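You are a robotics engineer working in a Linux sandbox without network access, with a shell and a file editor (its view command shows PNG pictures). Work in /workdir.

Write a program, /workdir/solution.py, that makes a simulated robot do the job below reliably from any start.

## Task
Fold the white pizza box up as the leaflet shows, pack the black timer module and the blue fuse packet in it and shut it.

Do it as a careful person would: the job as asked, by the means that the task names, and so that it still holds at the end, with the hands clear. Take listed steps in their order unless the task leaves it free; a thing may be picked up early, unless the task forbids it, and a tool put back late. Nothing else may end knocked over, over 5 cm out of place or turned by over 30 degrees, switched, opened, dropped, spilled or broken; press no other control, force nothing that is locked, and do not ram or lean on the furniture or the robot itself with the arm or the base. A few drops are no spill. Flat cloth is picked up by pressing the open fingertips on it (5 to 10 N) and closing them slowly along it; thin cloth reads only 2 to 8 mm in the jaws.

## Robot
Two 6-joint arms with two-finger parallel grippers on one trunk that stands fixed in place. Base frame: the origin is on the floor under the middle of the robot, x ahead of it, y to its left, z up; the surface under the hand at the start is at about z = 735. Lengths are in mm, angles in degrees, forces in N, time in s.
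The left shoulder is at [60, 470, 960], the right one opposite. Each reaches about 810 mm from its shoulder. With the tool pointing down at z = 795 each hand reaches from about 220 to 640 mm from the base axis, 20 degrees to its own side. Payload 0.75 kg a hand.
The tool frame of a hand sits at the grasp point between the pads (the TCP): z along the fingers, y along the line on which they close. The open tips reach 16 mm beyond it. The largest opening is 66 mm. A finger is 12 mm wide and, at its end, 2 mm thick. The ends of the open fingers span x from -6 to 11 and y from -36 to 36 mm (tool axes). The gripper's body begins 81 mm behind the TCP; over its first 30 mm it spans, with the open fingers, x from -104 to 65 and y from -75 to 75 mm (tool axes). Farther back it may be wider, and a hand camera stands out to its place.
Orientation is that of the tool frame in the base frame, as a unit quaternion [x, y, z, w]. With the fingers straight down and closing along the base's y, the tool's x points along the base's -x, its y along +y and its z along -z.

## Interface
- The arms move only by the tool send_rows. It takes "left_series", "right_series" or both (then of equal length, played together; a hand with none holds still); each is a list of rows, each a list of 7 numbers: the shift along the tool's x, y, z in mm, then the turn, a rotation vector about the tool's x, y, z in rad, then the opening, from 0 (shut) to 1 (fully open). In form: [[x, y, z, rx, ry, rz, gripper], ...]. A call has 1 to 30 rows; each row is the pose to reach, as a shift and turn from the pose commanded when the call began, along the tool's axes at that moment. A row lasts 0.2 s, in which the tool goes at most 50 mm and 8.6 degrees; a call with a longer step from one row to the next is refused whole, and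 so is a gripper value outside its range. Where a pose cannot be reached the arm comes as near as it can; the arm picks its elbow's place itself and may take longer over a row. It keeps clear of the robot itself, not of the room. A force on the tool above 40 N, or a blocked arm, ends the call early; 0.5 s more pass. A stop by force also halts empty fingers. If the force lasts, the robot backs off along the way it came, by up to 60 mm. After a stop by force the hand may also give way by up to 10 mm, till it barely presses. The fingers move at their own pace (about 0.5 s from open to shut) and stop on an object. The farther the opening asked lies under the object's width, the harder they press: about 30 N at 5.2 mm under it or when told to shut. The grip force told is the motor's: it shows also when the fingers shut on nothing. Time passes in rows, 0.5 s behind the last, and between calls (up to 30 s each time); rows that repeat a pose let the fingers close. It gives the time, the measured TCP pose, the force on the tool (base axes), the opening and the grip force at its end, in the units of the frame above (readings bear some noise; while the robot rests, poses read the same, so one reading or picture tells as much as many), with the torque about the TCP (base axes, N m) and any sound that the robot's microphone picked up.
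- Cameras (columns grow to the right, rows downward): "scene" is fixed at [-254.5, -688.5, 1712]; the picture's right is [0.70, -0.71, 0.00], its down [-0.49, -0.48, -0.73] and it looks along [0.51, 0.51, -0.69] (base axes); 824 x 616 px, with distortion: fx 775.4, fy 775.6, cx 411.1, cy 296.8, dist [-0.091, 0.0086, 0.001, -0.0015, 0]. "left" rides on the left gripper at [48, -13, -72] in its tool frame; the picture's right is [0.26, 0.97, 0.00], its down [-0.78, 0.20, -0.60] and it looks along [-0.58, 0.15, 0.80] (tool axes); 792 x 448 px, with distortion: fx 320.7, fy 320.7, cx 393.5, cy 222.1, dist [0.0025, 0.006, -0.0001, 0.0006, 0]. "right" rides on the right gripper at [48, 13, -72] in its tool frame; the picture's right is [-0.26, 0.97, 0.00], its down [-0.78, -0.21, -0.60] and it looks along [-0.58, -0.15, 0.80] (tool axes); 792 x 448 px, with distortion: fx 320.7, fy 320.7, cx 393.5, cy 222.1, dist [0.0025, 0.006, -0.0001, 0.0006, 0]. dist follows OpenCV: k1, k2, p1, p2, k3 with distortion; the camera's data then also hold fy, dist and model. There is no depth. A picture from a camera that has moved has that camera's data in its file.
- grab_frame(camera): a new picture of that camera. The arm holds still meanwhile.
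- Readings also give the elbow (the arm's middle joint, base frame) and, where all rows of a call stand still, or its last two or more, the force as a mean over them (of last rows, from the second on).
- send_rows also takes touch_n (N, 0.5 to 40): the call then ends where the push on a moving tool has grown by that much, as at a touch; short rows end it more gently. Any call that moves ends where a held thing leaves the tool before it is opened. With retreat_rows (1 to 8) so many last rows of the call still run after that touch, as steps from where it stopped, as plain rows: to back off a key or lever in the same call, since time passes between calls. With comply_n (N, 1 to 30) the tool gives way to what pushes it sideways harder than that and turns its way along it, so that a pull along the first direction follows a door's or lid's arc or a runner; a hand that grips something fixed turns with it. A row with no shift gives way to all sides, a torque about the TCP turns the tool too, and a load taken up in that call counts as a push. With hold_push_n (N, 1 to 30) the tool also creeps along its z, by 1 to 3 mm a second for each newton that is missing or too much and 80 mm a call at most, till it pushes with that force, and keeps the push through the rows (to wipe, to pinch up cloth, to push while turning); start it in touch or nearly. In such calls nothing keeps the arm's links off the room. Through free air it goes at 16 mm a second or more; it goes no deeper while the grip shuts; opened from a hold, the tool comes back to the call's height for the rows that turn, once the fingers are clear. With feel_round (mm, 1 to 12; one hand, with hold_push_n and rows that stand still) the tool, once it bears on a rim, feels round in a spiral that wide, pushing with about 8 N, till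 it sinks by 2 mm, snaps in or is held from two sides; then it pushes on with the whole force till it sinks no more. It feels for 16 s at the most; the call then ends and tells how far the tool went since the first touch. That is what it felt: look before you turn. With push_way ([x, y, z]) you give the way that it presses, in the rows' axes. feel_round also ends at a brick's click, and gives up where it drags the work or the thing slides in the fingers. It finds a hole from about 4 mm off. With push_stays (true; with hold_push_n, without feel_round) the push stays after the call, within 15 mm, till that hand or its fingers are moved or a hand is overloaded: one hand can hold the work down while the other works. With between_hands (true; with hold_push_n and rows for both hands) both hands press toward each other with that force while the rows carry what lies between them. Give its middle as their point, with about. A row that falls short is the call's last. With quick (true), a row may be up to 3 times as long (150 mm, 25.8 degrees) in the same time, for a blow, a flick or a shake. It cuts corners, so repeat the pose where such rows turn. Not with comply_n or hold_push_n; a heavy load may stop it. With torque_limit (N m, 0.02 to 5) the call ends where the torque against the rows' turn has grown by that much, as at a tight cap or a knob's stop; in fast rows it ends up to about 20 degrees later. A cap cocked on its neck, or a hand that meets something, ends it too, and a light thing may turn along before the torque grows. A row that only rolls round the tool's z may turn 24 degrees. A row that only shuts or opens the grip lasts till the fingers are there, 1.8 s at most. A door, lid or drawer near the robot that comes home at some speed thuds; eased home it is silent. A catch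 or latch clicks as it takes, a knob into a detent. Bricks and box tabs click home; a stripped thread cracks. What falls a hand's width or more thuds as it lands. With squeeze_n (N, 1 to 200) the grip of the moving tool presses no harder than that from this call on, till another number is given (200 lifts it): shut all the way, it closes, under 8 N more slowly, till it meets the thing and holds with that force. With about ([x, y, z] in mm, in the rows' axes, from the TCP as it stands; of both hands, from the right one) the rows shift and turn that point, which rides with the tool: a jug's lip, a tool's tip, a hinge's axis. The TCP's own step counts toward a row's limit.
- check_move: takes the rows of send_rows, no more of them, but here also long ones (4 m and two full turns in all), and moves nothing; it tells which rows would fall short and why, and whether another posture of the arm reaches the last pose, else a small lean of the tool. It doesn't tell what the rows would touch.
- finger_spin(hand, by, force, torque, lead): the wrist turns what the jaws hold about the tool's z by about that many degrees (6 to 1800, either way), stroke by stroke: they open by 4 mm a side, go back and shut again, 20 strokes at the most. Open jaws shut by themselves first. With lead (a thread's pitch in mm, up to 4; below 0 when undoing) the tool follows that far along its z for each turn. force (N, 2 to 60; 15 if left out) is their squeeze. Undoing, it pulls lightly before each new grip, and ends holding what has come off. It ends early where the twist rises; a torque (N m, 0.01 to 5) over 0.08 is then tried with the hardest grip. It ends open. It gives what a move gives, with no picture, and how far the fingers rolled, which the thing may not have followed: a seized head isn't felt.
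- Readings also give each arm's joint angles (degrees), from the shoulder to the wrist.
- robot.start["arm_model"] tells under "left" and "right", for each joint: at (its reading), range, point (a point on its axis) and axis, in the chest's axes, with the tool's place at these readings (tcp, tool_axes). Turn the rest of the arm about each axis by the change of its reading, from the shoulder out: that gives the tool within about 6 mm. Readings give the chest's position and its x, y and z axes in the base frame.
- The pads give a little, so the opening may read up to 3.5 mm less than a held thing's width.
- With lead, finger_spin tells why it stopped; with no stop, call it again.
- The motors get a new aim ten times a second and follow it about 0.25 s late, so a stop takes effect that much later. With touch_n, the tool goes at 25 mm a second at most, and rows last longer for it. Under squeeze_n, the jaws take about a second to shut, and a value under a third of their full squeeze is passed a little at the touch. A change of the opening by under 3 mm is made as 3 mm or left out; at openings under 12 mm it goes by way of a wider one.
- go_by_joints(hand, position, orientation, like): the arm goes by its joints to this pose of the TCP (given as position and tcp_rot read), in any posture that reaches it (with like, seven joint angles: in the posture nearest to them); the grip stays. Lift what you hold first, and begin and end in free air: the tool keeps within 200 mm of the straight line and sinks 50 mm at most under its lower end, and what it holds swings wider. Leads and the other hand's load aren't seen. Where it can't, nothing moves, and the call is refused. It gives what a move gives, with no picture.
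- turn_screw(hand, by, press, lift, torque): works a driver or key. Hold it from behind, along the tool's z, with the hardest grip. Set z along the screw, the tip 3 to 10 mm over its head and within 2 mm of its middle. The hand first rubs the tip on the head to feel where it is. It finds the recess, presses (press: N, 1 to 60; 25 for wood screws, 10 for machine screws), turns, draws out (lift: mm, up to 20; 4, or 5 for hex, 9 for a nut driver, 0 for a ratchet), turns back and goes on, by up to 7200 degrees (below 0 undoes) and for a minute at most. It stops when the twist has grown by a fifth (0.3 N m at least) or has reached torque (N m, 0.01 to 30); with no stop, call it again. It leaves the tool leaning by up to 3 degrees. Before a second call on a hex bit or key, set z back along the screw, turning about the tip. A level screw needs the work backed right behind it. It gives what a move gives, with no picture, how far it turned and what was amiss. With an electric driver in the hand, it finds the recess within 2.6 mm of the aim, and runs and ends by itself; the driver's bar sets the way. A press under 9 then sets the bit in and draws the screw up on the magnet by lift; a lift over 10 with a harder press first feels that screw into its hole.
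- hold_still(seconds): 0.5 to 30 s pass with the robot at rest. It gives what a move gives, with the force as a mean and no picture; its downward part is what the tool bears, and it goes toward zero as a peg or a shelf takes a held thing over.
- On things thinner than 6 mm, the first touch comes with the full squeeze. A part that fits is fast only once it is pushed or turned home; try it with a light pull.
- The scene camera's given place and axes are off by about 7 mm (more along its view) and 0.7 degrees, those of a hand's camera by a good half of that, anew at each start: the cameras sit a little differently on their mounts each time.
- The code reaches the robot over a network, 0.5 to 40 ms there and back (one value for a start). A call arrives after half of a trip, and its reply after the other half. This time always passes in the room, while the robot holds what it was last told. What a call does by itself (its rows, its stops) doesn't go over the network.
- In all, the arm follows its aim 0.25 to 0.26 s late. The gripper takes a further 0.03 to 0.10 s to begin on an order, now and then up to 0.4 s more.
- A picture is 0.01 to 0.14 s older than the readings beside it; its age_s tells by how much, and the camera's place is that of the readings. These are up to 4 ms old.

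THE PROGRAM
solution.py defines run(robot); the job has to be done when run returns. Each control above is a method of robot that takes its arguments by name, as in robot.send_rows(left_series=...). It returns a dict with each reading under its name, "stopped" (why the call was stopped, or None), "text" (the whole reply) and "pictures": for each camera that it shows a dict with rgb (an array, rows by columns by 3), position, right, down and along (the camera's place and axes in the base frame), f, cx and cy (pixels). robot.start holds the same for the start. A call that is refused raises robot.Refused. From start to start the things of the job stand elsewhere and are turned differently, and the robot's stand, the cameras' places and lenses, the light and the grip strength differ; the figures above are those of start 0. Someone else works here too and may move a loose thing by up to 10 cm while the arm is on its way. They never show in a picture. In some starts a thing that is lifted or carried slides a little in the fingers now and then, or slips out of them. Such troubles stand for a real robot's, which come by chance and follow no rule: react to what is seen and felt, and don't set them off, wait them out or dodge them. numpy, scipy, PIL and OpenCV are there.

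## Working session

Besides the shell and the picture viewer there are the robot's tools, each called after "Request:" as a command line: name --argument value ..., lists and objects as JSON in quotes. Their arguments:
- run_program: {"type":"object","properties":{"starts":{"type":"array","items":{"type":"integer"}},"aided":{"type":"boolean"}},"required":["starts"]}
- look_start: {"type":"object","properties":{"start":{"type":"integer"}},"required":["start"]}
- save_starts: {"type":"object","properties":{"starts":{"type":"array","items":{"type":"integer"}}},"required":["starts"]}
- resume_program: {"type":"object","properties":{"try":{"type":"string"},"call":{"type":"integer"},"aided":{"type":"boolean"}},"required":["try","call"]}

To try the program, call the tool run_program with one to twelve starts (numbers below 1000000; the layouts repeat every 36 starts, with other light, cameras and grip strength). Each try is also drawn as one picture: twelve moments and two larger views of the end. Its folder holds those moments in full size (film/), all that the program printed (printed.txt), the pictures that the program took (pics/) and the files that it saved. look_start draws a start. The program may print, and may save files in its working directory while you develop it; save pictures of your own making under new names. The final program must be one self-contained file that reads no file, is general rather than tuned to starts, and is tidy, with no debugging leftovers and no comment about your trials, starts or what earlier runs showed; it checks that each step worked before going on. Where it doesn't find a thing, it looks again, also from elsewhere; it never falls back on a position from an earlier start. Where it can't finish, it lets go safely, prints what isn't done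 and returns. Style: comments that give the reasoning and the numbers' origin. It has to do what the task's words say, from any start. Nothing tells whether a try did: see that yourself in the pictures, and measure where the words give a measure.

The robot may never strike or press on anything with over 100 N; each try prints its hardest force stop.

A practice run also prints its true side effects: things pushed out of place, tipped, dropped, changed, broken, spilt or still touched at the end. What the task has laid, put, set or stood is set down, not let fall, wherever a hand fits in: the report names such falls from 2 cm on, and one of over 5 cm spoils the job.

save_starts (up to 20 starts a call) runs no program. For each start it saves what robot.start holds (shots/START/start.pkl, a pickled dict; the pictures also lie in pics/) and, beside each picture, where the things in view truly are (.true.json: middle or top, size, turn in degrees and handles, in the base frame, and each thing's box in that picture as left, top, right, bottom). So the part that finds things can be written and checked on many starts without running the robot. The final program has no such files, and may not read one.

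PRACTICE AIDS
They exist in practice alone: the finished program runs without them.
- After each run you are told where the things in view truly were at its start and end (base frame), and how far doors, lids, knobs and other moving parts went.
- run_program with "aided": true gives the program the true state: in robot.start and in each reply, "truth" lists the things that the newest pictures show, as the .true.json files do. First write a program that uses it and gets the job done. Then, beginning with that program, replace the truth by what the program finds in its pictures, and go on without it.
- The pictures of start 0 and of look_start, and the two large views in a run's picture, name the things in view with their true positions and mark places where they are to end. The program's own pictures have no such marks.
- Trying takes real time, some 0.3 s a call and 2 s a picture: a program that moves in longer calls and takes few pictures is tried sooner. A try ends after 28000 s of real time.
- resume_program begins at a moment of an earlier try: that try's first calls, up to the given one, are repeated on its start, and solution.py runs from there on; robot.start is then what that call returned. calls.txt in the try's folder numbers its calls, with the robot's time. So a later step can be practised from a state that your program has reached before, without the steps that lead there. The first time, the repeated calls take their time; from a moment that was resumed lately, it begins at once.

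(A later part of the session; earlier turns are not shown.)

```bash
cd /workdir; cat src/j_job.py src/f_plan.py src/z_debug.py
```

```text
# ---------------------------------------------------------------- the job
def leaflet(box):
    """The stages of the job in the leaflet's order. Within a stage the first step that is missing comes next."""
    near, far = '-+' if cosd(box.place[2]) > 0 else '+-'
    s = {'-': -1, '+': 1}
    return [
        [Lift('side' + near, 'side' + far), Lift('side' + far, 'side' + near),
         *(Fold('side' + tag, [(-u * s[tag], v) for v in (0, 35, -35) for u in (15, 35)], 148, 78, 86.) for tag in (near, far))],
        [Ear('front', far), Ear('front', near)],
        [Ear('back', near), Ear('back', far)],
        [Tip('front', (0, -88)), Roll()],
        # The flap is left springy, at about 55 degrees: its push on the front wall is what keeps the lid shut.
        [Tip('flap', (0, 238)), Fold('flap', [(0, 140), (0, 125), (-40, 130), (40, 130)], 97, 42, 54.)],
        [*(Tip('wing' + tag, (106 * s[tag], 175), 0) for tag in (near, far)),
         *(Fold('wing' + tag, [(-u * s[tag], v) for u, v in ((20, 140), (10, 160), (-10, 130), (45, 135))], 161, 88, 97.)
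           for tag in (far, near))],
        # What is already folded is checked once more, since it cannot be mended with the lid up.
        [Roll(), Ear('back', near), Ear('back', far), Raise()],
        [Pack(good, u) for good, u in zip(goods(), (-33, 39))],
        [Raise(), Shut()]]


class Job:
    def __init__(self, robot):
        self.bot = Bot(robot)
        self.eyes = Eyes(self.bot)

    def attempt(self, action, *arguments):
        """Do something, and get the hands out of it if it goes wrong."""
        try:
            action(*arguments)
            return True
        except Trouble as trouble:
            print('Trying again:', trouble)
            self.let_go()
            return False

    def let_go(self):
        """Open the fingers of the hands that are down at the work and draw them back, or else straight up one by one."""
        for arms, back in ((self.bot.arms, 30), (self.bot.arms[:1], 0), (self.bot.arms[1:], 0), (self.bot.arms[:1], 0)):
            paths = [Path(arm).by(0, 4, width=min(arm.width + 14, OPEN)) for arm in arms if arm.point()[2] < TABLE + 130]
            with suppress(Trouble):
                self.bot.play([path.by(-path.end.R[:, 2] * back).by(Z * 50) for path in paths], squeeze_n=200)
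                if back:
                    return

    def look(self, result=()):
        if not any(self.attempt(self.eyes.look, dict(result), rank) for rank in range(5)):
            raise Trouble('the box was not found again')

    def move_box(self, coming):
        """Bring the box to a place that suits the coming steps, in as few strokes as the arms allow."""
        eyes = self.eyes
        goal, promised = best_place(eyes.room, eyes.box, coming)
        print('goal', PLACES[goal], round(promised))
        for _ in range(12):
            off = norm(difference(PLACES[goal], eyes.box.place) * SLIDE_MM)
            if off < 8 or off < 35 and coming[0].plan(eyes)[0] > min(promised - 3, 6) and eyes.lies_well():
                return
            before, route = routes(eyes.room, eyes.box)[1], [goal]
            while before[route[-1]] >= 0:
                route.append(before[route[-1]])
            kind, moves = Draw if has_handle(eyes.box) else Slide, []
            route = [i for i in route if norm(difference(PLACES[i], eyes.box.place) * SLIDE_MM) < kind.longest] or [route[-1]]
            for target in dict.fromkeys(route[int(part * (len(route) - 1))] for part in (0, .3, .5, .7, .85)):
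                moves.append(kind(eyes.room, eyes.box, difference(PLACES[target], eyes.box.place)))
                if moves[-1].score > 4:
                    break
            move = max(moves, key=lambda m: m.score)
            if move.score < -10:
                return
            print('slide', move.move, round(move.score), move.ways, move.hand)
            self.attempt(move.perform, eyes)
            self.look()

    def finish(self, stage, later):
        eyes, placed = self.eyes, False
        while missing := [step for step in stage if not step.done(eyes.box)]:
            step = missing[0]
            score, *plan = step.plan(eyes)
            if not placed and (score < 3 or not eyes.lies_well()):
                self.move_box(missing + later)
                placed = True
                continue
            step.tries, placed = step.tries + 1, False
            if step.tries > 7:
                raise Trouble(f'this step did not work: {step}')
            print('STEP', step, round(score), plan)
            if score > -15:
                self.attempt(step.perform, eyes, *plan)
                self.look(step.result)

    def work(self):
        self.eyes.calibrate()
        self.look()
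        stages = leaflet(self.eyes.box)
        for i, stage in enumerate(stages):
            self.finish(stage, sum(stages[i + 1:], []))
        # The lid has to stay shut by itself.
        self.bot.hold(10)
        self.look()
        self.finish(stages[-1], [])


def run(robot):
    job = Job(robot)
    try:
        job.work()
        print('The box is folded, packed and shut.')
    except Trouble as trouble:
        job.let_go()
        print('The job is not done:', trouble)


# ---------------------------------------------------------------- choosing a way and a place
class Strokes:
    """The ways in which one hand could do its part: for each a cost and a few poses of the stroke.

    `card` are balls that the hand has to keep clear of. A hand that `presses` needs the table under
    its tip and keeps its fingers clear too.
    """

    def __init__(self, costs, stroke, card, presses=False):
        self.ways, self.cost, self.presses = list(costs), np.array(list(costs.values()), float), presses
        self.poses = [stroke(*way) for way in self.ways]
        self.p, self.R, self.point, self.balls = (
            np.array([[part(pose) for pose in poses] for poses in self.poses])
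            for part in (lambda x: x.p, lambda x: x.R, lambda x: x.point, Pose.balls))
        body = self.balls[:, :, :len(BODY)]
        near = (self.balls if presses else body).reshape(len(self.ways), -1, 4)
        # The balls are about 5 mm fuller than the hand and the card together.
        self.clear = 5 + np.minimum((body[..., 2] - body[..., 3]).min((1, 2)) - TABLE + 5, gaps(near, card[None])[:, 0])

    def gaps_to(self, other, stages=slice(None)):
        """Room between the two hands for each pair of ways. A hand with one pose stands still.
        Less than 8 mm is heavily marked down."""
        mine, last = self.balls.shape[1], other.balls.shape[1] - 1
        least = np.min([gaps(self.balls[:, k], other.balls[:, min(k, last)]) for k in range(mine)[stages]], 0)
        return np.minimum(least + 2, 5 * (least - 8))

    def rate(self, room, hand, places):
        """For each place of the box and each way: the room that it has, and how far its wrist keeps to its side."""
        turn, origin = Rz(places[:, 2]), places * [1, 1, 0]
        p, point = (origin[:, None, None] + np.einsum('nij,wkj->nwki', turn, x) for x in (self.p, self.point))
        R = turn[:, None, None] @ self.R
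        score = np.minimum(joint_room(hand, p, R), self.clear)
        if self.presses:
            score = np.minimum(score, room.on_table(point).min(-1) + 15)
        n, w = np.nonzero(score > -30)
        balls = self.balls.reshape(len(self.ways), -1, 4)[w]
        centres = origin[n, None] + balls[..., :3] @ turn[n].transpose(0, 2, 1)
        score[n, w] = np.minimum(score[n, w], room.hand_room(centres, balls[..., 3]) + 8)
        return score, ((p - HAND * R[..., 2])[..., 1] * -SIGN[hand]).min(-1)


class Team:
    """The strokes of the working hand, and those of the other hand for each thing that it has to do."""

    def __init__(self, work, *helps, hands=('left', 'right')):
        self.work, self.helps, self.hands = work, helps, hands
        self.gaps = [work.gaps_to(strokes) for strokes in helps]

    def rate(self, room, places):
        """For each place: the best score, and the hand, the way and the helping ways that give it."""
        rows, options = np.arange(len(places)), []
        for index, hand in enumerate(self.hands):
            (score, side), picks = self.work.rate(room, hand, places), []
            for strokes, gap in zip(self.helps, self.gaps):
                own, own_side = strokes.rate(room, 'left' if hand == 'right' else 'right', places)
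                # With the wrists 50 mm apart sideways the forearms cannot cross.
                pair = np.minimum(np.minimum(own[:, None], gap), side[..., None] + own_side[:, None] - 50) - strokes.cost
                picks.append(pair.argmax(2))
                score = np.minimum(score, pair.max(2))
            score = score - self.work.cost
            way = score.argmax(1)
            options.append(np.column_stack([score[rows, way], 0 * rows + index, way, *(pick[rows, way] for pick in picks)]))
        best = np.array(options)[np.array(options)[..., 0].argmax(0), rows]
        return best[:, 0], best[:, 1:].astype(int)

    def scores(self, room, places):
        return np.concatenate([self.rate(room, places[i:i + 30])[0] for i in range(0, len(places), 30)])

    def choose(self, room, place):
        """Score, working hand, its way and the helping ways at one place."""
        (score,), ((hand, way, *picks),) = self.rate(room, np.array([place], float))
        return score, self.hands[hand], self.work.ways[way], [s.ways[i] for s, i in zip(self.helps, picks)]


def fingertip(point, direction, tilt, roll):
    """The shut fingers on a point, leaning toward a compass direction."""
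    way = Rz(direction) @ X
    R = leaning(way, tilt, np.cross(Z, way)) @ Rz(roll)
    return Pose(point, R, low_corner(R))


def fingertip_ways(spots, directions=range(0, 360, 30), tilts=(15, 27, 40), rolls=(0, 90, -90)):
    """A lean of 27 degrees presses best; the first spots are the better ones."""
    return {(spot, direction, tilt, roll): i / 2 + abs(tilt - 27) / 8 for i, spot in enumerate(spots)
            for direction, tilt, roll in product(directions, tilts, rolls)}


GRID = np.stack(np.meshgrid(np.arange(300, 581, 20.), np.arange(-160, 201, 20.), np.arange(-180, 180, 10.), indexing='ij'), -1)
PLACES = GRID.reshape(-1, 3)
SLIDE_MM = np.array([1, 1, 2.5])    # how far the ends of the box go per mm and per degree


def difference(a, b):
    return np.concatenate([(a - b)[..., :2], wrap(a - b)[..., 2:]], -1)


def lying_room(room, box, places):
    """How well the box would lie at these places: clear of other things and well on the table."""
    here = box.but(place=(0, 0, 0))
    points, scores = np.vstack([here.at(0, 0), here.at(0, 110), here.rim()]), []
    for some in np.array_split(places, len(places) // 500 + 1):
        placed = (some * [1, 1, 0])[:, None] + points @ Rz(some[:, 2]).transpose(0, 2, 1)
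        scores += [*np.minimum(room.card_room(placed), (room.on_table(placed[:, :2]) - [45, 0]).min(-1))]
    return np.array(scores)


def routes(room, box):
    """Length of the shortest slide from where the box lies to each place of the grid, and each one's forerunner."""
    tight = np.maximum(18 - lying_room(room, box, PLACES), 0)
    index, edges = np.arange(len(PLACES)).reshape(GRID.shape[:3]), []
    for step in product((-1, 0, 1), repeat=3):
        a, b = index.ravel(), np.roll(index, step, (0, 1, 2)).ravel()
        length = norm(difference(PLACES[a], PLACES[b]) * SLIDE_MM, axis=1)
        # Tight places are not ruled out but dear, since the box may start in one.
        edges.append(np.column_stack([a, b, length * (1 + (tight[a] + tight[b]) ** 2 / 100)])[(0 < length) & (length < 40)])
    a, b, cost = np.vstack(edges).T
    start = norm(difference(PLACES, box.place) * SLIDE_MM, axis=1).argmin()
    length, before = dijkstra(coo_matrix((cost, (a.astype(int), b.astype(int)))), indices=start, return_predecessors=True)
    return np.where(tight > 0, np.inf, length), before


def has_handle(box):
    return max(box.angle['side-'], box.angle['side+']) > 65


def best_place(room, box, coming):
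    """The place of the grid that serves the longest run of the coming steps and is not far to slide to,
    and its score for the first of them. A score of 0 will do; 8 allows for a slide that ends a little off.

    Without a wall to take it by the blank slips under the fingers, so then a slide costs three times as much.
    """
    length = routes(room, box)[0]
    alive = np.flatnonzero(length < max(600, length.min() + 300))
    first = np.full(len(PLACES), -np.inf)
    first[alive] = coming[0].team(box).scores(room, PLACES[alive])
    goals = alive = np.flatnonzero(first >= min(8 if has_handle(box) else 5, first.max() - 3))
    worth = 10 * first - length * (1 if has_handle(box) else 3)
    for done, step in zip(coming, coming[1:]):
        box = box.but(done.result)
        if len(alive) and not step.done(box):
            score = step.team(box).scores(room, PLACES[alive])
            alive, score = alive[score > 3], score[score > 3]
            worth[alive] += 4 * score + (70 if has_handle(box) else 200)    # for a slide saved
    goal = goals[worth[goals].argmax()]
    return goal, first[goal]

# ---------------- practice-only helpers
import builtins,traceback,pickle
np.set_printoptions(precision=1,suppress=True,linewidth=200)
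_LOG=[];_REC=[];_N=[0];TRUTH={}
def print(*a): _LOG.append(' '.join(str(x) for x in a))
class _Spy:
    def __init__(s,r): s._r=r;s.start=r.start;s.Refused=r.Refused;_tr(r.start)
    def __getattr__(s,k):
        f=getattr(s._r,k)
        def g(**kw):
            _N[0]+=1
            r=f(**kw);_tr(r)
            if r.get('stopped'): print('  [stopped]',_N[0],r['stopped'][:140])
            for a,b in r.items():
                if 'reach' in a or 'sound' in a or not a.startswith(('left','right','time','chest','taken','stop','text','pictures','truth','hardest','the ')): print('  [key]',_N[0],a[:12],str(b)[:130])
            for l in r['text'].split('\n'):
                if not l.startswith(('left','right','time','chest','taken','stop','hardest','heard')): print('  [txt]',_N[0],l[:140])
            _REC.append((k,kw,{a:b for a,b in r.items() if a not in('pictures','text')}))
            return r
        return g
def _tr(r):
    for e in r.get('truth') or []: TRUTH[e['name'].replace('white pizza box ','')]=dict(e,n=_N[0])
TN={'white pizza box':('base',0,0),'front wall':('front',0,-83.2),'wall top':('top',0,-108.2),'inner wall':('inner',0,-132.5),'back wall':('back',0,83.3),'lid':('lid',0,161.3),'lid flap':('flap',0,234.9)}
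for w,s,t in(('left',-1,'-'),('right',1,'+')):
    TN.update({w+' side':('side'+t,s*113.2,0),w+' front ear':('front ear'+t,s*113,-85.3),w+' back ear':('back ear'+t,s*113,82.6),w+' lid wing':('wing'+t,s*102.7,164)})
def true_box():
    last=max(e['n'] for e in TRUTH.values());b=TRUTH['white pizza box']
    box=Box((*b['centre'][:2],b['yaw']),{TN[n][0]:e['now'] for n,e in TRUTH.items() if n in TN and 'now' in e})
    use=[n for n,e in TRUTH.items() if n in TN and e['n']>=last-1]
    def res(x):
        R,t=box.but(place=x).frames();return np.concatenate([(t[NAMES.index(TN[n][0])]+R[NAMES.index(TN[n][0])]@[*TN[n][1:],0]-TRUTH[n]['centre'])[:2] for n in use]+[(x-box.place)*.05])
    return box.but(place=least_squares(res,box.place,loss='soft_l1').x)
def short(n): return (''.join(w[0] for w in n.split()) if ' ' in n else n[:2])+(n[-1] if n[-1] in '+-' else '')
def angles(b=None):
    b=b or true_box();return f'#{_N[0]} '+' '.join(f"{short(n)}={a:.0f}" for n,a in b.angle.items() if abs(a)>=1.5)+f" |{b.place}"

import time,base64,zlib
STATE=dict(marks={},gauge=None);RESUME=None;OVERRIDE=False;_T0=time.time()
def mine():
    t=true_box();a,b=STATE['gauge'];return t.but(place=[*(b.origin+b.R@a.R.T@(t.origin-a.origin))[:2],wrap(t.place[2]+b.place[2]-a.place[2])])
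def off(box,t):
    last=max(e['n'] for e in TRUTH.values());fresh={TN[n][0] for n,e in TRUTH.items() if n in TN and e['n']>=last-1}
    d=difference(box.place,t.place);da={n:box.angle[n]-t.angle[n] for n in NAMES if n in fresh}
    return d,da,f'off {d} '+' '.join(f'{short(n)}{a:+.0f}' for n,a in da.items() if abs(a)>2.5)
_track=track
def track(views,box,result,*a):
    n=_N[0]-len(views);STATE['marks'][n]=(box.place,box.angle,dict(result),STATE.get('stage',0));t0=time.process_time()
    b=_track(views,box,result,*a)
    if not TRUTH: print('  look',n,angles(b) if b else None);return b
    t=mine();STATE.setdefault('truth',{})[n]=(t.place,t.angle)
    if b:
        d,da,text=off(b,t);c,e=agreement(views,b);bad=norm(d*SLIDE_MM)>6 or max(abs(a) for n,a in da.items() if n not in('top','inner'))>7
        print('  look',n,angles(t).split(' ',1)[1],text,f'{c.sum():.0f}/{e.sum()} {time.process_time()-t0:.1f}s','BAD'*int(bad))
    else: print('  look',n,angles(t),'LOST')
    return t if OVERRIDE and (not b or bad) else b
_glance=Eyes.glance
def glance(self,arm,*a,**k):
    before=self.box;view=self.view;vs=[]
    self.view=lambda c:(vs.append(view(c)),vs[0])[1]
    try: _glance(self,arm,*a,**k)
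    finally:
        del self.view;c,e=agreement(vs,self.box);STATE.setdefault('glances',{})[_N[0]]=(before.place,before.angle,a)
        print('    glance',_N[0],arm.hand,f'{c.sum():.0f}/{e.sum()}',difference(self.box.place,before.place),off(self.box,mine())[2] if TRUTH else '')
Eyes.glance=glance
def main(robot):
    if RESUME: _N[0]=RESUME[0]
    J=Job(robot);E=J.eyes;first=0
    if RESUME:
        STATE.update(pickle.loads(zlib.decompress(base64.b64decode(RESUME[1]))));E.room=Room.__new__(Room);E.room.__dict__.update(STATE['room'])
        if STATE.get('g'): STATE['gauge']=[Box(p) for p in STATE['g']]
        for a,c in zip(J.bot.arms,STATE['cal']): a.cal=c;a.forget()
        J.bot.restate();place,angle,result,first=STATE['marks'][RESUME[0]];E.box=Box(place,angle);STATE['stage']=first
    else:
        E.calibrate();STATE.update(cal=[a.cal for a in J.bot.arms],room=E.room.__dict__,place=E.box.place);result={}
        if TRUTH: STATE['gauge']=true_box(),E.box;STATE['g']=[b.place for b in STATE['gauge']]
    J.look(result);stages=leaflet(Box(STATE['place']))
    for i in range(first,min(len(stages),LAST+1)):
        STATE['stage']=i;J.finish(stages[i],sum(stages[i+1:],[]));print(f"-- stage {i} done, robot {J.bot.reply['time_s']:.0f} s, real {time.time()-_T0:.0f} s")
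    J.bot.hold(10);J.look()
    if LAST>8: J.finish(stages[-1],[]);print('-- all done')
LAST=99
class Enough(Exception): pass
def fine(cls,rows=3,stop=True):
    old=cls.run;eng=cls.engage
    def engage(self,*a): eng(self,*a);Bot.ROWS=rows
    def run(self):
        try: old(self)
        except Trouble as t:
            print('trouble',t)
            if not stop: raise
        finally: Bot.ROWS=30
        if stop: raise Enough
    cls.run=run;cls.engage=engage
def run(robot):
    try: main(_Spy(robot))
    except Exception: print(traceback.format_exc()[-900:]);builtins.print(traceback.format_exc()[-200:])
    open('log.txt','w').write('\n'.join(_LOG).replace('np.float64','')+'\n');pickle.dump(_REC,open('rec.pkl','wb'));STATE['gauge']=None;pickle.dump(STATE,open('state.pkl','wb'))
```

```bash
cd /workdir; cat src/a_math.py src/b_arm.py
```

```text
"""Fold the pizza box as the leaflet shows, pack the timer and the fuse packet, and shut it.

The hand cameras are first calibrated, together with the arms, on the flat blank. From then on the
program repeats one cycle: look, fit a hinged model of the box to the pictures, take the first step
of the leaflet that is still missing, slide the box to where both arms reach it, and do that step.
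Lengths are in mm, angles in degrees, forces in N. The box's own axes are u (across), v (from the
front wall toward the lid) and h (up from the table).
"""
import re
from contextlib import suppress
from itertools import product

import cv2
import numpy as np
from scipy.ndimage import distance_transform_edt, map_coordinates, maximum_filter1d
from scipy.optimize import least_squares
from scipy.sparse import coo_matrix
from scipy.sparse.csgraph import dijkstra
from scipy.spatial.distance import cdist
from scipy.spatial.transform import Rotation

X, Y, Z = np.eye(3)
TABLE = 735.
norm = np.linalg.norm


class Trouble(Exception):
    """A move or a look did not go as planned."""


def unit(v):
    return v / norm(v, axis=-1, keepdims=True)


def sind(a):
    return np.sin(np.radians(a))


def cosd(a):
    return np.cos(np.radians(a))


def atand(y, x):
    return np.degrees(np.arctan2(y, x))


def wrap(a):
    return (a + 180) % 360 - 180


def rmat(degrees):
    """Matrix of a rotation vector given in degrees."""
    return Rotation.from_rotvec(np.radians(degrees)).as_matrix()


def rvec(R):
    return np.degrees(Rotation.from_matrix(R).as_rotvec())


def Ry(a):
    return rmat(np.multiply.outer(a, Y))


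def Rz(a):
    return rmat(np.multiply.outer(a, Z))


def frame(z, y):
    """Tool axes with the fingers along z that close as nearly along y as they can."""
    z = unit(z)
    y = unit(y - z * (y @ z))
    return np.column_stack([np.cross(y, z), y, z])


def leaning(way, tilt, y):
    """Tool axes with the fingers pointing down and, by `tilt`, along the level direction `way`."""
    return frame(way * sind(tilt) - Z * cosd(tilt), y)


def steps(start, end, size):
    """Evenly spaced values after `start` up to `end`, no more than `size` apart."""
    return np.linspace(start, end, int(abs(end - start) / size) + 2)[1:]


# ---------------------------------------------------------------- the arms
# Link lengths and joint ranges are those of robot.start["arm_model"]; its third joint is fixed.
SHOULDER = {'left': np.array([60., 470, 960]), 'right': np.array([60., -470, 960])}
SIGN = {'left': -1, 'right': 1}
UPPER_ARM, FOREARM, HAND = np.array([59.5, 0, 300]), 300., 200.
LIMITS = np.array([[-170, -100, 6, -170, 0, -170], [170, 68, 174, 170, 120, 170]])
REACH = 588.    # shoulder to wrist; nearer to the full 605 the arm can no longer press
# The hand cameras' places and axes in the tool frame, as the pictures' own data give them.
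MOUNT = {'left': (np.array([48.15, -12.8, -72.4]), rmat([-31.17, -24.01, 72.39])),
         'right': (np.array([48.2, 12.83, -73.5]), rmat([-25.67, -33.43, 100.87]))}
GIVE = np.array([.8, .25, .3, 1., .8, 3.])    # degrees that each joint yields per N m
OPEN = 66.
AMPLE = 25.    # more room than this is no better


def finger(side, width=OPEN):
    """Middle of the end of a finger's inner face, in the tool frame."""
    return np.array([3.25, side * width / 2, 15.9])


TIP = finger(0)


def low_corner(R):
    """Where the shut fingertips, 10 by 3 mm at their end, touch a level surface."""
    corners = TIP + np.array([[x, y, 0] for x in (-5, 5) for y in (-1.5, 1.5)])
    height = corners @ R[2]
    return corners[height < height.min() + .2].mean(0)


def chain(hand, q):
    """Tool position and axes for six joint angles, and each joint's axis and a point on it."""
    s, shoulder = SIGN[hand], SHOULDER[hand]
    waist, lift, bend, roll, pitch, spin = rmat(np.array([s * Z, Y, Y, s * Z, Y, s * Z]) * q[:, None])
    elbow = shoulder + waist @ lift @ UPPER_ARM
    fore = waist @ lift @ bend
    wrist = elbow + FOREARM * fore[:, 2]
    R = fore @ roll @ pitch @ spin
    axes = np.array([s * Z, waist[:, 1], waist[:, 1], s * fore[:, 2], (fore @ roll)[:, 1], s * R[:, 2]])
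    return wrist + HAND * R[:, 2], R, axes, np.array([shoulder, shoulder, elbow, wrist, wrist, wrist])


def solve(hand, p, R):
    """Elbow-up joint angles for any array of tool poses, and the reach that each needs."""
    d = p - HAND * R[..., 2] - SHOULDER[hand]
    reach, upper, kink = norm(d, axis=-1), norm(UPPER_ARM), atand(UPPER_ARM[0], UPPER_ARM[2])
    span = np.clip(reach, 50, upper + FOREARM - .5)
    waist = atand(d[..., 1], d[..., 0])
    lift = atand(np.hypot(d[..., 0], d[..., 1]), d[..., 2]) - kink
    lift -= np.degrees(np.arccos((upper ** 2 + span ** 2 - FOREARM ** 2) / (2 * upper * span)))
    bend = 180 + kink - np.degrees(np.arccos((upper ** 2 + FOREARM ** 2 - span ** 2) / (2 * upper * FOREARM)))
    cw, sw, cp, sp = (f(a)[..., None] for a in (waist, lift + bend) for f in (cosd, sind))
    out = cw * R[..., 0, :] + sw * R[..., 1, :]
    mx, my, mz = cp * out - sp * R[..., 2, :], cw * R[..., 1, :] - sw * R[..., 0, :], sp * out + cp * R[..., 2, :]
    roll, spin = atand(my[..., 2], mx[..., 2]), atand(mz[..., 1], -mz[..., 0])
    pitch = np.degrees(np.arccos(np.clip(mz[..., 2], -1, 1)))
    s = SIGN[hand]
    return np.stack([s * waist, lift, bend, s * roll, pitch, s * spin], -1), reach


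def joint_room(hand, p, R):
    """How far, in mm or degrees, each of an array of strokes stays inside reach and joint ranges,
    less a little for a wrist that has to turn far."""
    q, reach = solve(hand, p, R)
    q = np.unwrap(q, period=360, axis=-2)
    room = np.minimum(REACH - reach, np.minimum(q - LIMITS[0], LIMITS[1] - q).min(-1) - 8).min(-1)
    return np.minimum(room, AMPLE) - (np.abs(q[..., 3]) / 20 + np.abs(q[..., 5]) / 50).mean(-1)


# Balls (x, y, z, radius; tool frame) that cover the gripper's rail, motor, camera and wrist,
# and one finger, whose y counts from its inner face.
BODY = np.array([(x, y, -93, 20) for x in (-17, 17) for y in (-58, -29, 0, 29, 58)] + [
    (-82, 0, -120, 30), (-45, 0, -130, 22), (50, 0, -77, 22), (0, 0, -130, 30), (0, 0, -168, 32), (0, 0, -200, 36)], float)
FINGER = np.array([(0, 12, -55, 24), (1, 6, -28, 16), (2, 3, -8, 11)], float)


def hand_balls(p, R, width):
    fingers = FINGER + [0, width / 2, 0, 0]
    balls = np.vstack([BODY, fingers, fingers * [1, -1, 1, 1]])
    balls[:, :3] = p + balls[:, :3] @ R.T
    return balls


def gaps(A, B):
    """Least distance between each of the sets of balls A and each of the sets B."""
    b = B.reshape(-1, 4)
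    return np.array([((cdist(a[:, :3], b[:, :3]) - a[:, 3:]).min(0) - b[:, 3]).reshape(B.shape[:2]).min(1, initial=99) for a in A])


class Pose:
    """Put the tool's point `at` on `point`, with these axes and this opening, and push with `load`."""

    def __init__(self, point, R, at=TIP, width=0., load=np.zeros(3)):
        self.point, self.R, self.at, self.width, self.load = point, R, at, width, load
        self.p = point - R @ at

    def but(self, shift=0., **changes):
        given = dict(point=self.point + shift, R=self.R, at=self.at, width=self.width, load=self.load)
        return Pose(**{**given, **changes})

    def slack(self, shift=0., **changes):
        return self.but(shift, load=np.zeros(3), **changes)

    def balls(self):
        return hand_balls(self.p, self.R, self.width)


class Arm:
    """One arm, commanded in true poses.

    The readings are off by fixed errors, held in `cal`: six joint offsets, the camera mount's shift
    and turn, and the shoulder's shift and tilt.
    """

    def __init__(self, bot, hand):
        self.bot, self.hand, self.cal = bot, hand, np.zeros(17)
        self.forget()

    def read(self, name):
        return np.array(self.bot.reply[f'{self.hand}_{name}'], float)

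    @property
    def q(self):
        return np.delete(self.read('joint angles'), 2)

    @property
    def width(self):
        return float(self.read('grip_width'))

    def tool(self, q=None, cal=None):
        """True position and axes of the tool at these joint readings."""
        q, cal = self.q if q is None else q, self.cal if cal is None else cal
        p, R = chain(self.hand, q + cal[:6])[:2]
        tilt, shoulder = rmat([*cal[15:], 0]), SHOULDER[self.hand]
        return shoulder + cal[12:15] + tilt @ (p - shoulder), tilt @ R

    def camera(self, q=None, cal=None):
        cal = self.cal if cal is None else cal
        (p, R), (place, axes) = self.tool(q, cal), MOUNT[self.hand]
        return p + R @ (place + cal[6:9]), R @ rmat(cal[9:12]) @ axes

    def balls(self, poses):
        """For each pose, balls that cover the hand and the front half of the forearm."""
        out = []
        for pose in poses:
            elbow, wrist = chain(self.hand, self.joints_for(pose))[3][2:4]
            out.append(np.vstack([pose.balls(), [[*(wrist + (elbow - wrist) * t), 36] for t in (.15, .3, .45)]]))
        return np.array(out)

    def point(self, at=TIP):
        p, R = self.tool()
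        return p + R @ at

    def joints_for(self, pose, like=None):
        tilt, shoulder = rmat([*self.cal[15:], 0]), SHOULDER[self.hand]
        q = solve(self.hand, shoulder + tilt.T @ (pose.p - self.cal[12:15] - shoulder), tilt.T @ pose.R)[0] - self.cal[:6]
        if like is None:
            return q
        wrists = like + wrap(np.array([q, q * [1, 1, 1, 1, -1, 1] + [0, 0, 0, 180, -2 * self.cal[4], 180]]) - like)
        return wrists[np.abs(wrists - like).sum(1).argmin()]

    def aim(self, q, pose):
        """Joint aims that bring the soft arm to q under its weight and load, and each joint's friction lag.

        The factors are degrees per metre of lever, fitted to the readings of moves through free air.
        """
        p, R, axes, points = chain(self.hand, q)

        def lever(x):
            return np.cross(axes, (x - points) / 1000)
        elbow, wrist, hand = (-lever(x)[:, 2] for x in (points[2], points[3], points[3] + R @ [-25, 0, 100]))
        sag = elbow * [0, 1.44, 0, 0, 0, 0] + wrist * [0, -.2, 1.05, 0, 0, 0] + hand * [0, 2, 1, 6.2, 3.3, 0]
        lag = np.array([.25, .18 + 1.15 * abs(hand[1]), .5, .16, .18, .33])
        return q - sag + GIVE * (lever(p + R @ pose.at) @ pose.load), lag

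    def forget(self):
        """Take the arm's present pose as its goal."""
        self.goal = Pose(self.point(), self.tool()[1], TIP, self.width)
        self.last_aim = self.aim(self.q, self.goal)[0]
        self.heading, self.trim = np.zeros(6), np.zeros(6)
        self.sent = chain(self.hand, self.last_aim)[:2]

    def commands(self, poses):
        """The poses to command, in the frame of the readings; each joint is led by its friction lag."""
        out, q = [(*self.sent, self.goal.width)], self.q
        for pose in poses:
            q = self.joints_for(pose, q)
            aim, lag = self.aim(q, pose)
            self.heading = np.clip(self.heading + (aim - self.last_aim) / .08, -1, 1)
            self.last_aim, self.goal = aim, pose
            out.append((*chain(self.hand, aim + lag * self.heading + self.trim)[:2], pose.width))
        return out

    def rows(self, commands):
        (p0, R0), self.sent = self.sent, commands[-1][:2]
        return [[*(R0.T @ (p - p0)).tolist(), *np.radians(rvec(R0.T @ R)).tolist(), float(np.clip(width / OPEN, 0, 1))]
                for p, R, width in commands]

    def settle(self):
        """Nudge the joints that friction has left short, till the point is within 1 mm of its goal."""
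        for _ in range(3):
            if norm(self.point(self.goal.at) - self.goal.point) < 1:
                return
            error = self.joints_for(self.goal, self.q) - self.q
            off = np.abs(error) > .09
            self.trim += np.where(off & (np.sign(error) * self.heading > .9), np.clip(error, -.5, .5), 0)
            self.heading = np.where(off, np.sign(error), self.heading)
            Path(self).wait(1).play()


class Path(list):
    """Poses for one arm, one for each row of 0.2 s."""

    def __init__(self, arm):
        super().__init__()
        self.arm = arm

    @property
    def end(self):
        return self[-1] if self else self.arm.goal

    def through(self, poses):
        self.extend(poses)
        return self

    def wait(self, rows):
        return self.through([self.end] * rows)

    def to(self, pose, rows=None):
        """Straight to a pose, by default at 25 mm and 5.5 degrees a row."""
        start = self.end
        a, turn = start.p + start.R @ pose.at, rvec(start.R.T @ pose.R)
        rows = rows or 1 + int(max(norm(pose.point - a) / 25, norm(turn) / 5.5))
        return self.through(Pose(a + (pose.point - a) * t, start.R @ rmat(turn * t), pose.at, pose.width,
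                                 start.load + (pose.load - start.load) * t) for t in np.arange(1, rows + 1) / rows)

    def by(self, shift, rows=None, **changes):
        return self.to(self.end.slack(shift, **changes), rows)

    def relax(self):
        return self.by(0, 2)

    def over(self, pose, height):
        """Up to `height`, across by the joints, and down. The wrist turns at the end of the way that is
        nearer to the arm's own side, where it has room."""
        arm = self.arm
        arm.trim[:] = 0
        a, b = (x.slack(Z * max(0, TABLE + height - (x.p + x.R @ TIP)[2])) for x in (self.end, pose))
        if a.p[2] > self.end.p[2] + 1:
            self.to(a)
        q0, q1 = arm.q, arm.joints_for(b)
        for passed in (*self[::4], a):    # the wrist may have turned far on the path so far
            q0 = arm.joints_for(passed, q0)
        early = (a.p[1] - b.p[1]) * SIGN[arm.hand] < 0
        rows = 1 + int(max(norm(b.p - a.p) / 36, np.abs(q1 - q0)[3:].max() / 5.5))
        for t in np.arange(1, rows + 1) / rows:
            wrist = min(1, t / .75) if early else max(0, (t - .25) / .75)
            p, R = arm.tool(q0 + (q1 - q0) * np.repeat([t, wrist], 3))
            self.append(Pose(p + Z * max(0, a.p[2] + (b.p[2] - a.p[2]) * t - p[2]), R, np.zeros(3), pose.width))
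        return self.to(pose.slack())

    def play(self, *others, **options):
        self.arm.bot.play([path for path in (self, *others) if path], **options)


class Bot:
    ROWS = 30    # the most that one call takes

    def __init__(self, robot):
        self.robot, self.reply, self.heard, self.laden = robot, dict(robot.start), '', False
        self.arms = self.left, self.right = Arm(self, 'left'), Arm(self, 'right')
        self.restate()

    def other(self, arm):
        return self.right if arm is self.left else self.left

    def call(self, control, **arguments):
        try:
            reply = getattr(self.robot, control)(**arguments)
        except self.robot.Refused as refusal:
            raise Trouble(f'{control} was refused: {refusal}')
        self.reply.update(reply)
        self.heard += str(reply.get('heard', ''))
        return reply

    def hold(self, seconds):
        self.call('hold_still', seconds=seconds)

    def restate(self):
        """Rows count from the commanded pose, which is unknown at the start and after a stop, so set it anew.
        A stop meanwhile resets both arms again."""
        for _ in range(4):
            stopped = False
            for arm in self.arms:
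                try:
                    stopped |= bool(self.call('go_by_joints', hand=arm.hand, position=arm.sent[0].tolist(),
                                              orientation=Rotation.from_matrix(arm.sent[1]).as_quat().tolist(),
                                              like=np.insert(arm.q, 2, 0).tolist()).get('stopped'))
                except Trouble:
                    arm.sent = arm.read('position'), Rotation.from_quat(arm.read('tcp_rot')).as_matrix()
            if not stopped:
                return

    def spacing(self, paths):
        """Distance between the arms for each pose of the left one and each of the right one."""
        own = {path.arm: path for path in paths}
        return gaps(*(arm.balls([arm.goal, *own.get(arm, ())]) for arm in self.arms))

    def routes(self, goals, height):
        """Ways for arms to their goals, the quickest first, each with the room that it has to spare.
        One arm may wait for the other, or both may go round by their own sides."""
        for wide in (0, 60, 130):
            paths = [Path(arm) for arm in self.arms]
            for arm, path in zip(self.arms, paths):
                if arm in goals and wide:
                    side, lift = -SIGN[arm.hand] * wide * Y, max(0, TABLE + height - path.end.point[2])
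                    path.by(Z * lift).by(side).over(goals[arm].slack(side + Z * max(0, TABLE + height - goals[arm].point[2])), height)
                if arm in goals:
                    path.over(goals[arm], height)
            spacing, rows = self.spacing(paths), np.arange(sum(map(len, paths)) + 1)
            for waits in ((0, 0), (7, 0), (0, 7), (len(paths[1]), 0), (0, len(paths[0]))):
                least = spacing[tuple(np.clip(rows - wait, 0, len(path)) for wait, path in zip(waits, paths))].min()
                yield (least - min(20, spacing[0, 0] - 1, spacing[-1, -1] - 1),
                       [Path(path.arm).wait(wait).through(path).wait(1) for wait, path in zip(waits, paths) if path])

    def travel(self, goals, height):
        """Take arms to their goals in free air, 20 mm apart if they can: the robot's own check lets the hands touch."""
        options = []
        for spare, paths in self.routes(goals, height):
            options.append((spare, paths))
            if spare > 0:
                break
        self.play(max(options, key=lambda option: option[0])[1])
        if any(norm(arm.point(arm.goal.at) - arm.goal.point) > 10 for arm in goals):
            self.restate()

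    def keep_apart(self, paths):
        """The hands themselves touch when the balls that cover them are 2 mm apart or less."""
        spacing = self.spacing(paths)
        return spacing[tuple(np.minimum(np.arange(max(spacing.shape)), n - 1) for n in spacing.shape)].min() >= min(3, spacing[0, 0] - 1)

    def play(self, paths, **options):
        """Play paths together, with rows split where they would exceed the robot's 50 mm or 8.6 degrees."""
        if not self.keep_apart(paths):
            raise Trouble('the arms would touch')
        length = max(map(len, paths), default=0)
        coarse = {path.arm: path.arm.commands(path.wait(length - len(path))) for path in paths}
        fine = {arm: [] for arm in coarse}
        for i in range(length):
            moves = {arm: (c[i + 1][0] - c[i][0], rvec(c[i][1].T @ c[i + 1][1])) for arm, c in coarse.items()}
            parts = 1 + int(max(max(norm(shift) / 46, norm(turn) / 8) for shift, turn in moves.values()))
            for arm, (shift, turn) in moves.items():
                (p, R, _), width = coarse[arm][i], coarse[arm][i + 1][2]
                fine[arm] += [(p + shift * t, R @ rmat(turn * t), width) for t in np.arange(1, parts + 1) / parts]
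        done, length = 0, max(map(len, fine.values()), default=0)
        while done < length:
            series = {f'{arm.hand}_series': arm.rows(commands[done:done + self.ROWS]) for arm, commands in fine.items()}
            reply = self.call('send_rows', **series, **options)
            faults = [text for key, text in reply.items() if 'out of reach' in key or key == 'stopped' and text]
            if not faults:
                done += self.ROWS
            elif len(faults) == 1 and 'left the tool' in faults[0] and not self.laden:
                # Card that slides off a finger stops the call too; whatever matters is checked by the caller.
                done += min(int(re.search(r'row (\d+)', faults[0])[1]), length - done)
                for arm, commands in fine.items():
                    arm.sent = commands[done - 1][:2]
                self.restate()
            else:
                for arm in self.arms:
                    arm.forget()
                self.restate()
                raise Trouble(faults[0])
```

```bash
cd /workdir; cat src/c_box.py; ./sl.sh 053 62 | tail -70 | cut -c1-220
```

```text
# ---------------------------------------------------------------- the box
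def both_halves(points):
    return points + [(-u, v) for u, v in points[::-1]]


# The flat blank in (u, v), measured in close pictures. For each panel: the panel that it hangs on,
# the middle of that crease, the direction from the crease to the free edge, and the outline.
CARD = 3.
PANELS = {
    'base': (None, (0, 0), (0, 0), both_halves([(91.5, -61.5), (91.5, 61.5)])),
    'front': ('base', (0, -61.5), (0, -1), both_halves([(92.8, -104.5), (92.8, -61.5)])),
    'top': ('front', (0, -104.5), (0, -1), both_halves([(88.9, -111.3), (88.9, -104.5)])),
    'inner': ('top', (0, -111.3), (0, -1), both_halves(
        [(33, -152.3), (34, -155.3), (67, -155.3), (68, -152.3), (85.4, -152.3), (88.5, -111.3)])),
    'back': ('base', (0, 61.5), (0, 1), both_halves([(91.45, 61.5), (91.45, 104.7)])),
    'lid': ('back', (0, 104.7), (0, 1), both_halves([(87.9, 104.7), (87.9, 217.7)])),
    'flap': ('lid', (0, 217.7), (0, 1), both_halves([(82.3, 217.7), (70.8, 252.2)]))}
PANELS.update({
    name + tag: (parent, (s * crease[0], crease[1]), (s * way[0], way[1]), [(s * u, v) for u, v in outline][::s])
    for s, tag in ((-1, '-'), (1, '+')) for name, parent, crease, way, outline in (
        ('side', 'base', (91.5, 0), (1, 0), [(91.5, -58.4), (134.3, -58.4), (134.3, 58.4), (91.5, 58.4)]),
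        ('front ear', 'side' + tag, (113.3, -58.2), (0, -1),
         [(94.5, -114.1), (122.3, -114.1), (132.2, -94), (132.2, -58.2), (94.5, -58.2)]),
        ('back ear', 'side' + tag, (113.3, 58.2), (0, 1),
         [(94.5, 58.2), (132.3, 58.2), (132.3, 88.5), (122.5, 108.4), (94.5, 108.4)]),
        ('wing', 'lid', (86.9, 173), (1, 0),
         [(86.9, 110.3), (94, 111.5), (100.6, 116.2), (109.3, 126.3), (116.3, 137.9), (121.9, 149.5),
          (121.9, 197.3), (86.9, 211.2)]))})
SLOTS = [[(u, -52.8), (u + 36.6, -52.8), (u + 36.6, -57.45), (u, -57.45)] for u in (-68.5, 31.9)]
NAMES = list(PANELS)
PARENT = [NAMES.index(parent) if parent else -1 for parent, *_ in PANELS.values()]
CREASE = np.array([[*panel[1], 0.] for panel in PANELS.values()])
AXIS = np.array([[way[1], -way[0], 0.] for _, _, way, _ in PANELS.values()])
WALL = 46.    # height of the rolled front wall
ROLLED = {'front': 89., 'top': 83., 'inner': 96.}    # its creases once the tabs are in the slots
SHUT = {'back': 87., 'lid': 94., 'flap': 86.}    # the lid's once the flap is tucked in behind it


def family(i):
    """A panel and all those that it hangs on."""
    return [i] + family(PARENT[i]) if i >= 0 else []


CARRIES = np.array([[j in family(i) for i in range(len(NAMES))] for j in range(len(NAMES))])


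def covers(name, point, margin=0.):
    return cv2.pointPolygonTest(np.float32(PANELS[name][3]), (float(point[0]), float(point[1])), True) > -margin


def panel_points():
    """Points about 10 mm apart all over the card, and the panel of each."""
    found = []
    for i, name in enumerate(NAMES):
        low, high = np.min(PANELS[name][3], 0), np.max(PANELS[name][3], 0)
        grid = product(*(np.linspace(a, b, int((b - a) / 11) + 2) for a, b in zip(low, high)))
        found += [(u, v, 0, i) for u, v in grid if covers(name, (u, v), 2)]
    return np.array(found)[:, :3], np.array(found)[:, 3].astype(int)


POINTS, POINT_PANEL = panel_points()


class Box:
    """Where the base lies (x, y, yaw) and how far each crease is folded."""

    def __init__(self, place=(0, 0, 0), angles=()):
        self.place = np.array(place, float)
        self.angle = {**dict.fromkeys(NAMES, 0.), **dict(angles)}
        self.R, self.origin = Rz(self.place[2]), np.array([*self.place[:2], 0])
        self.U, self.V = self.R.T[:2]

    def but(self, angles=(), place=None):
        return Box(self.place if place is None else place, {**self.angle, **dict(angles)})

    def total(self, *names):
        return sum(self.angle[name] for name in names)

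    @property
    def rolled(self):
        """Let go without being latched, the front wall springs back to about 52 degrees."""
        return self.angle['front'] > 78 and self.total(*ROLLED) > 240

    @property
    def shut(self):
        """Let go without being tucked in, back wall and lid spring back to about 50 degrees each."""
        return self.rolled and self.angle['back'] > 72 and self.total('back', 'lid') > 160

    def locked(self):
        """The angles that the latched front wall and the tucked flap leave no choice in."""
        walls = {name + tag: 89.5 for name in ('side', 'front ear') for tag in '-+'}
        return {**ROLLED, **walls, **{name: SHUT[name] for name in ('back', 'flap') if self.shut}} if self.rolled else {}

    def at(self, u, v, h=0.):
        return self.origin + self.R @ [u, v, TABLE + h]

    def local(self, point):
        return (point - self.at(0, 0)) @ self.R

    def placed(self, pose):
        """A pose worked out for a box at the origin, carried over to this one."""
        return pose.but(point=self.origin + self.R @ pose.point, R=self.R @ pose.R, load=self.R @ pose.load)

    def frames(self):
        """For every panel the turn and shift that take (u, v, 0) of the blank to its middle plane."""
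        R, t = rmat(AXIS * np.array([self.angle[name] for name in NAMES])[:, None]), np.zeros((len(NAMES), 3))
        R[0], t[0] = self.R, self.at(0, 0, CARD / 2)
        for i, parent in list(enumerate(PARENT))[1:]:
            R[i] = R[parent] @ R[i]
            t[i] = t[parent] + (R[parent] - R[i]) @ CREASE[i]
        return R, t

    def on(self, name, u, v, side=0):
        """A point of a panel, on its inner face (side 1) or outer face (-1), and the panel's axes."""
        R, t = (part[NAMES.index(name)] for part in self.frames())
        return t + R @ [u, v, side * CARD / 2], R

    def crease(self, name):
        """Middle of a crease, the way its panel points when unfolded, and the panel's depth."""
        parent, crease, way, outline = PANELS[name]
        point, R = self.on(parent, *crease)
        return point, R @ [*way, 0], ((np.array(outline) - crease) @ way).max()

    def points(self):
        R, t = self.frames()
        return t[POINT_PANEL] + np.einsum('nij,nj->ni', R[POINT_PANEL], POINTS)

    def rim(self):
        """The corners of all panels, and points 15 mm apart at most between them."""
        rings = (t + np.array(PANELS[name][3]) @ R[:, :2].T for name, R, t in zip(NAMES, *self.frames()))
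        return np.vstack([np.linspace(a, b, int(norm(b - a) / 15) + 1, False)
                          for ring in rings for a, b in zip(ring, np.roll(ring, -1, 0))])

    def standing(self):
        """Small balls that cover whatever stands up from the table."""
        points = self.points()
        return np.insert(points[points[:, 2] > TABLE + 8], 3, 3., axis=1)
 look 76 |[452.7 36.5 -53.9] 
slide [-33.7 3.4 -26.1] 8 (((-76,83),-45,20,0),((70,-135),10,20,0)) left
 look 85 |[437.1 37.6 -72.3] si+-3 
slide [-57.7 -17.9 -27.7] 9 (((-113,0),-80,32,0),((113,0),45,20,0)) left
 look 93 |[391.2 17.4 -95.1] 
STEP lift side- 16 ['right',(True,-1,0),[((-110.5,0),30,15,0)]]
 look 110 si-=12 |[391.8 17.6 -95.5] 
STEP lift side+ 20 ['left',(False,1,0),[((110.5,0),150,15,0)]]
 look 122 si-=18 si+=14 wi+=2 |[395.3 21. -95.5] 
STEP fold side- 9 ['left',(1,0),[((35,0),120,40,-90)]]
 look 136 si-=85 fe-=-9 be-=-9 si+=14 wi+=2 |[395.4 21.1 -95.7] 
STEP fold side+ 9 ['right',(-1,0),[((-35,-35),90,40,90)]]
 look 148 si-=85 fe-=-9 be-=-9 si+=82 |[395.9 20.9 -95.5] 
-- stage 0 done,robot 325 s,real 421 s
STEP ear front ear+ 4 ['right',(-1,0,0),[((-50,130),60,27,90)]]
 look 162 si-=85 fe-=-9 be-=-9 si+=82 fe+=85 |[396.4 21.1 -95.6] 
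STEP ear front ear- 3 ['left',(1,0,0),[((50,130),150,27,0)]]
 look 177 si-=86 fe-=85 be-=-9 si+=82 fe+=85 |[398.4 23.1 -95.6] 
-- stage 1 done,robot 391 s,real 526 s
STEP ear back ear- 6 ['left',(-1,15,90),[((50,-100),150,15,90)]]
 look 193 si-=86 fe-=85 be-=88 si+=82 fe+=85 |[398.7 24.1 -95.6] 
STEP ear back ear+ 5 ['right',(1,15,135),[((-50,-100),0,15,-90)]]
 look 208 si-=86 fe-=85 be-=88 si+=82 fe+=85 be+=88 |[400.2 24.7 -95. ] 
-- stage 2 done,robot 470 s,real 650 s
STEP tip front 4 ['right',(1,1,0),[((0,-88),300,27,90)]]
 look 226 fr=12 si-=86 fe-=87 be-=88 si+=82 fe+=85 be+=88 |[399.4 26.8 -94.4] in+3 
goal [ 400. 80. -130.] 0
slide [ 0.2 53.3 -35.5] 19 ((-1,-1,15),) left
 look 238 fr=12 si-=86 fe-=87 be-=88 si+=82 fe+=85 be+=88 |[ 402.4 80. -130. ] 
STEP roll front 1 ['left',(-20,-1,15),[((20,30),180,27,-90),(72,25,-1,0)]]
 [stopped] 248 stopped in row 1 (left hand): the force on the tool passed its limit at 47 N 
Trying again: stopped in row 1 (left hand): the force on the tool passed its limit at 47 N 
 look 253 fr=12 si-=86 fe-=87 be-=88 si+=82 fe+=85 be+=88 |[ 399.5 76.7 -129.9] 
goal [ 400. 80. -130.] 0
STEP roll front -2 ['left',(-20,-1,15),[((20,38),180,27,-90),(72,25,1,0)]]
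 [stopped] 265 stopped in row 4 (left hand): the force on the tool passed its limit at 51 N 
Trying again: stopped in row 4 (left hand): the force on the tool passed its limit at 51 N 
 look 270 fr=13 si-=85 fe-=87 be-=88 si+=82 fe+=85 be+=84 |[ 396.8 72.8 -129.9] in+4 
goal [ 400. 80. -130.] 0
STEP roll front -2 ['left',(-20,-1,30),[((20,30),210,27,0),(72,25,-1,-10)]]
 [stopped] 281 stopped in row 3 (left hand): the force on the tool passed its limit at 50 N 
Trying again: stopped in row 3 (left hand): the force on the tool passed its limit at 50 N 
 look 285 fr=13 si-=85 fe-=87 be-=88 si+=82 fe+=85 be+=84 |[ 396.8 72.5 -129.9] 
goal [ 400. 80. -130.] 0
slide [ 3.1 7.8 -0.1] 19 ((-1,-1,15),) left
 look 297 fr=13 si-=85 fe-=87 be-=88 si+=82 fe+=85 be+=84 |[ 398.2 82.7 -130.7] 
STEP roll front -5 ['left',(-20,-1,15),[((20,30),180,27,-90),(72,25,1,10)]]
 [stopped] 309 stopped in row 2 (left hand): the force on the tool passed its limit at 64 N 
Trying again: stopped in row 2 (left hand): the force on the tool passed its limit at 64 N 
 look 314 fr=13 si-=85 fe-=86 be-=88 si+=82 fe+=85 be+=84 |[ 395.4 79.8 -130.5] in+3 be-+3 
goal [ 400. 80. -130.] 0
STEP roll front -6 ['left',(-20,-1,30),[((20,38),180,27,-90),(72,25,-1,0)]]
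 [stopped] 325 stopped in row 1 (left hand): the force on the tool passed its limit at 47 N 
Trying again: stopped in row 1 (left hand): the force on the tool passed its limit at 47 N 
 look 330 fr=13 si-=85 fe-=86 be-=88 si+=82 fe+=85 be+=81 |[ 392.9 77.3 -130.6] 
goal [ 400. 80. -130.] 0
STEP roll front -8 ['left',(20,-1,30),[((0,38),210,40,0),(72,25,-1,-10)]]
 [stopped] 340 stopped in row 1 (left hand): the force on the tool passed its limit at 51 N 
Trying again: stopped in row 1 (left hand): the force on the tool passed its limit at 51 N 
 look 344 fr=13 si-=85 fe-=86 be-=88 si+=82 fe+=85 be+=81 |[ 394. 76.9 -130.6] 
goal [ 400. 80. -130.] 0
STEP roll front -7 ['left',(-20,-1,30),[((0,30),180,27,-90),(72,25,1,0)]]
 [stopped] 354 stopped in row 1 (left hand): the force on the tool passed its limit at 40 N 
Trying again: stopped in row 1 (left hand): the force on the tool passed its limit at 40 N 
 look 358 fr=13 si-=85 fe-=86 be-=88 si+=82 fe+=85 be+=81 |[ 390.4 73.5 -130.4] 
goal [ 400. 80. -130.] 0
slide [9.3 6.3 0.5] 19 ((-1,-1,15),) left
 look 370 fr=13 si-=85 fe-=86 be-=88 si+=82 fe+=85 be+=81 |[ 400.2 79. -130.6] 
<run_path>.Trouble: this step did not work: roll front
```

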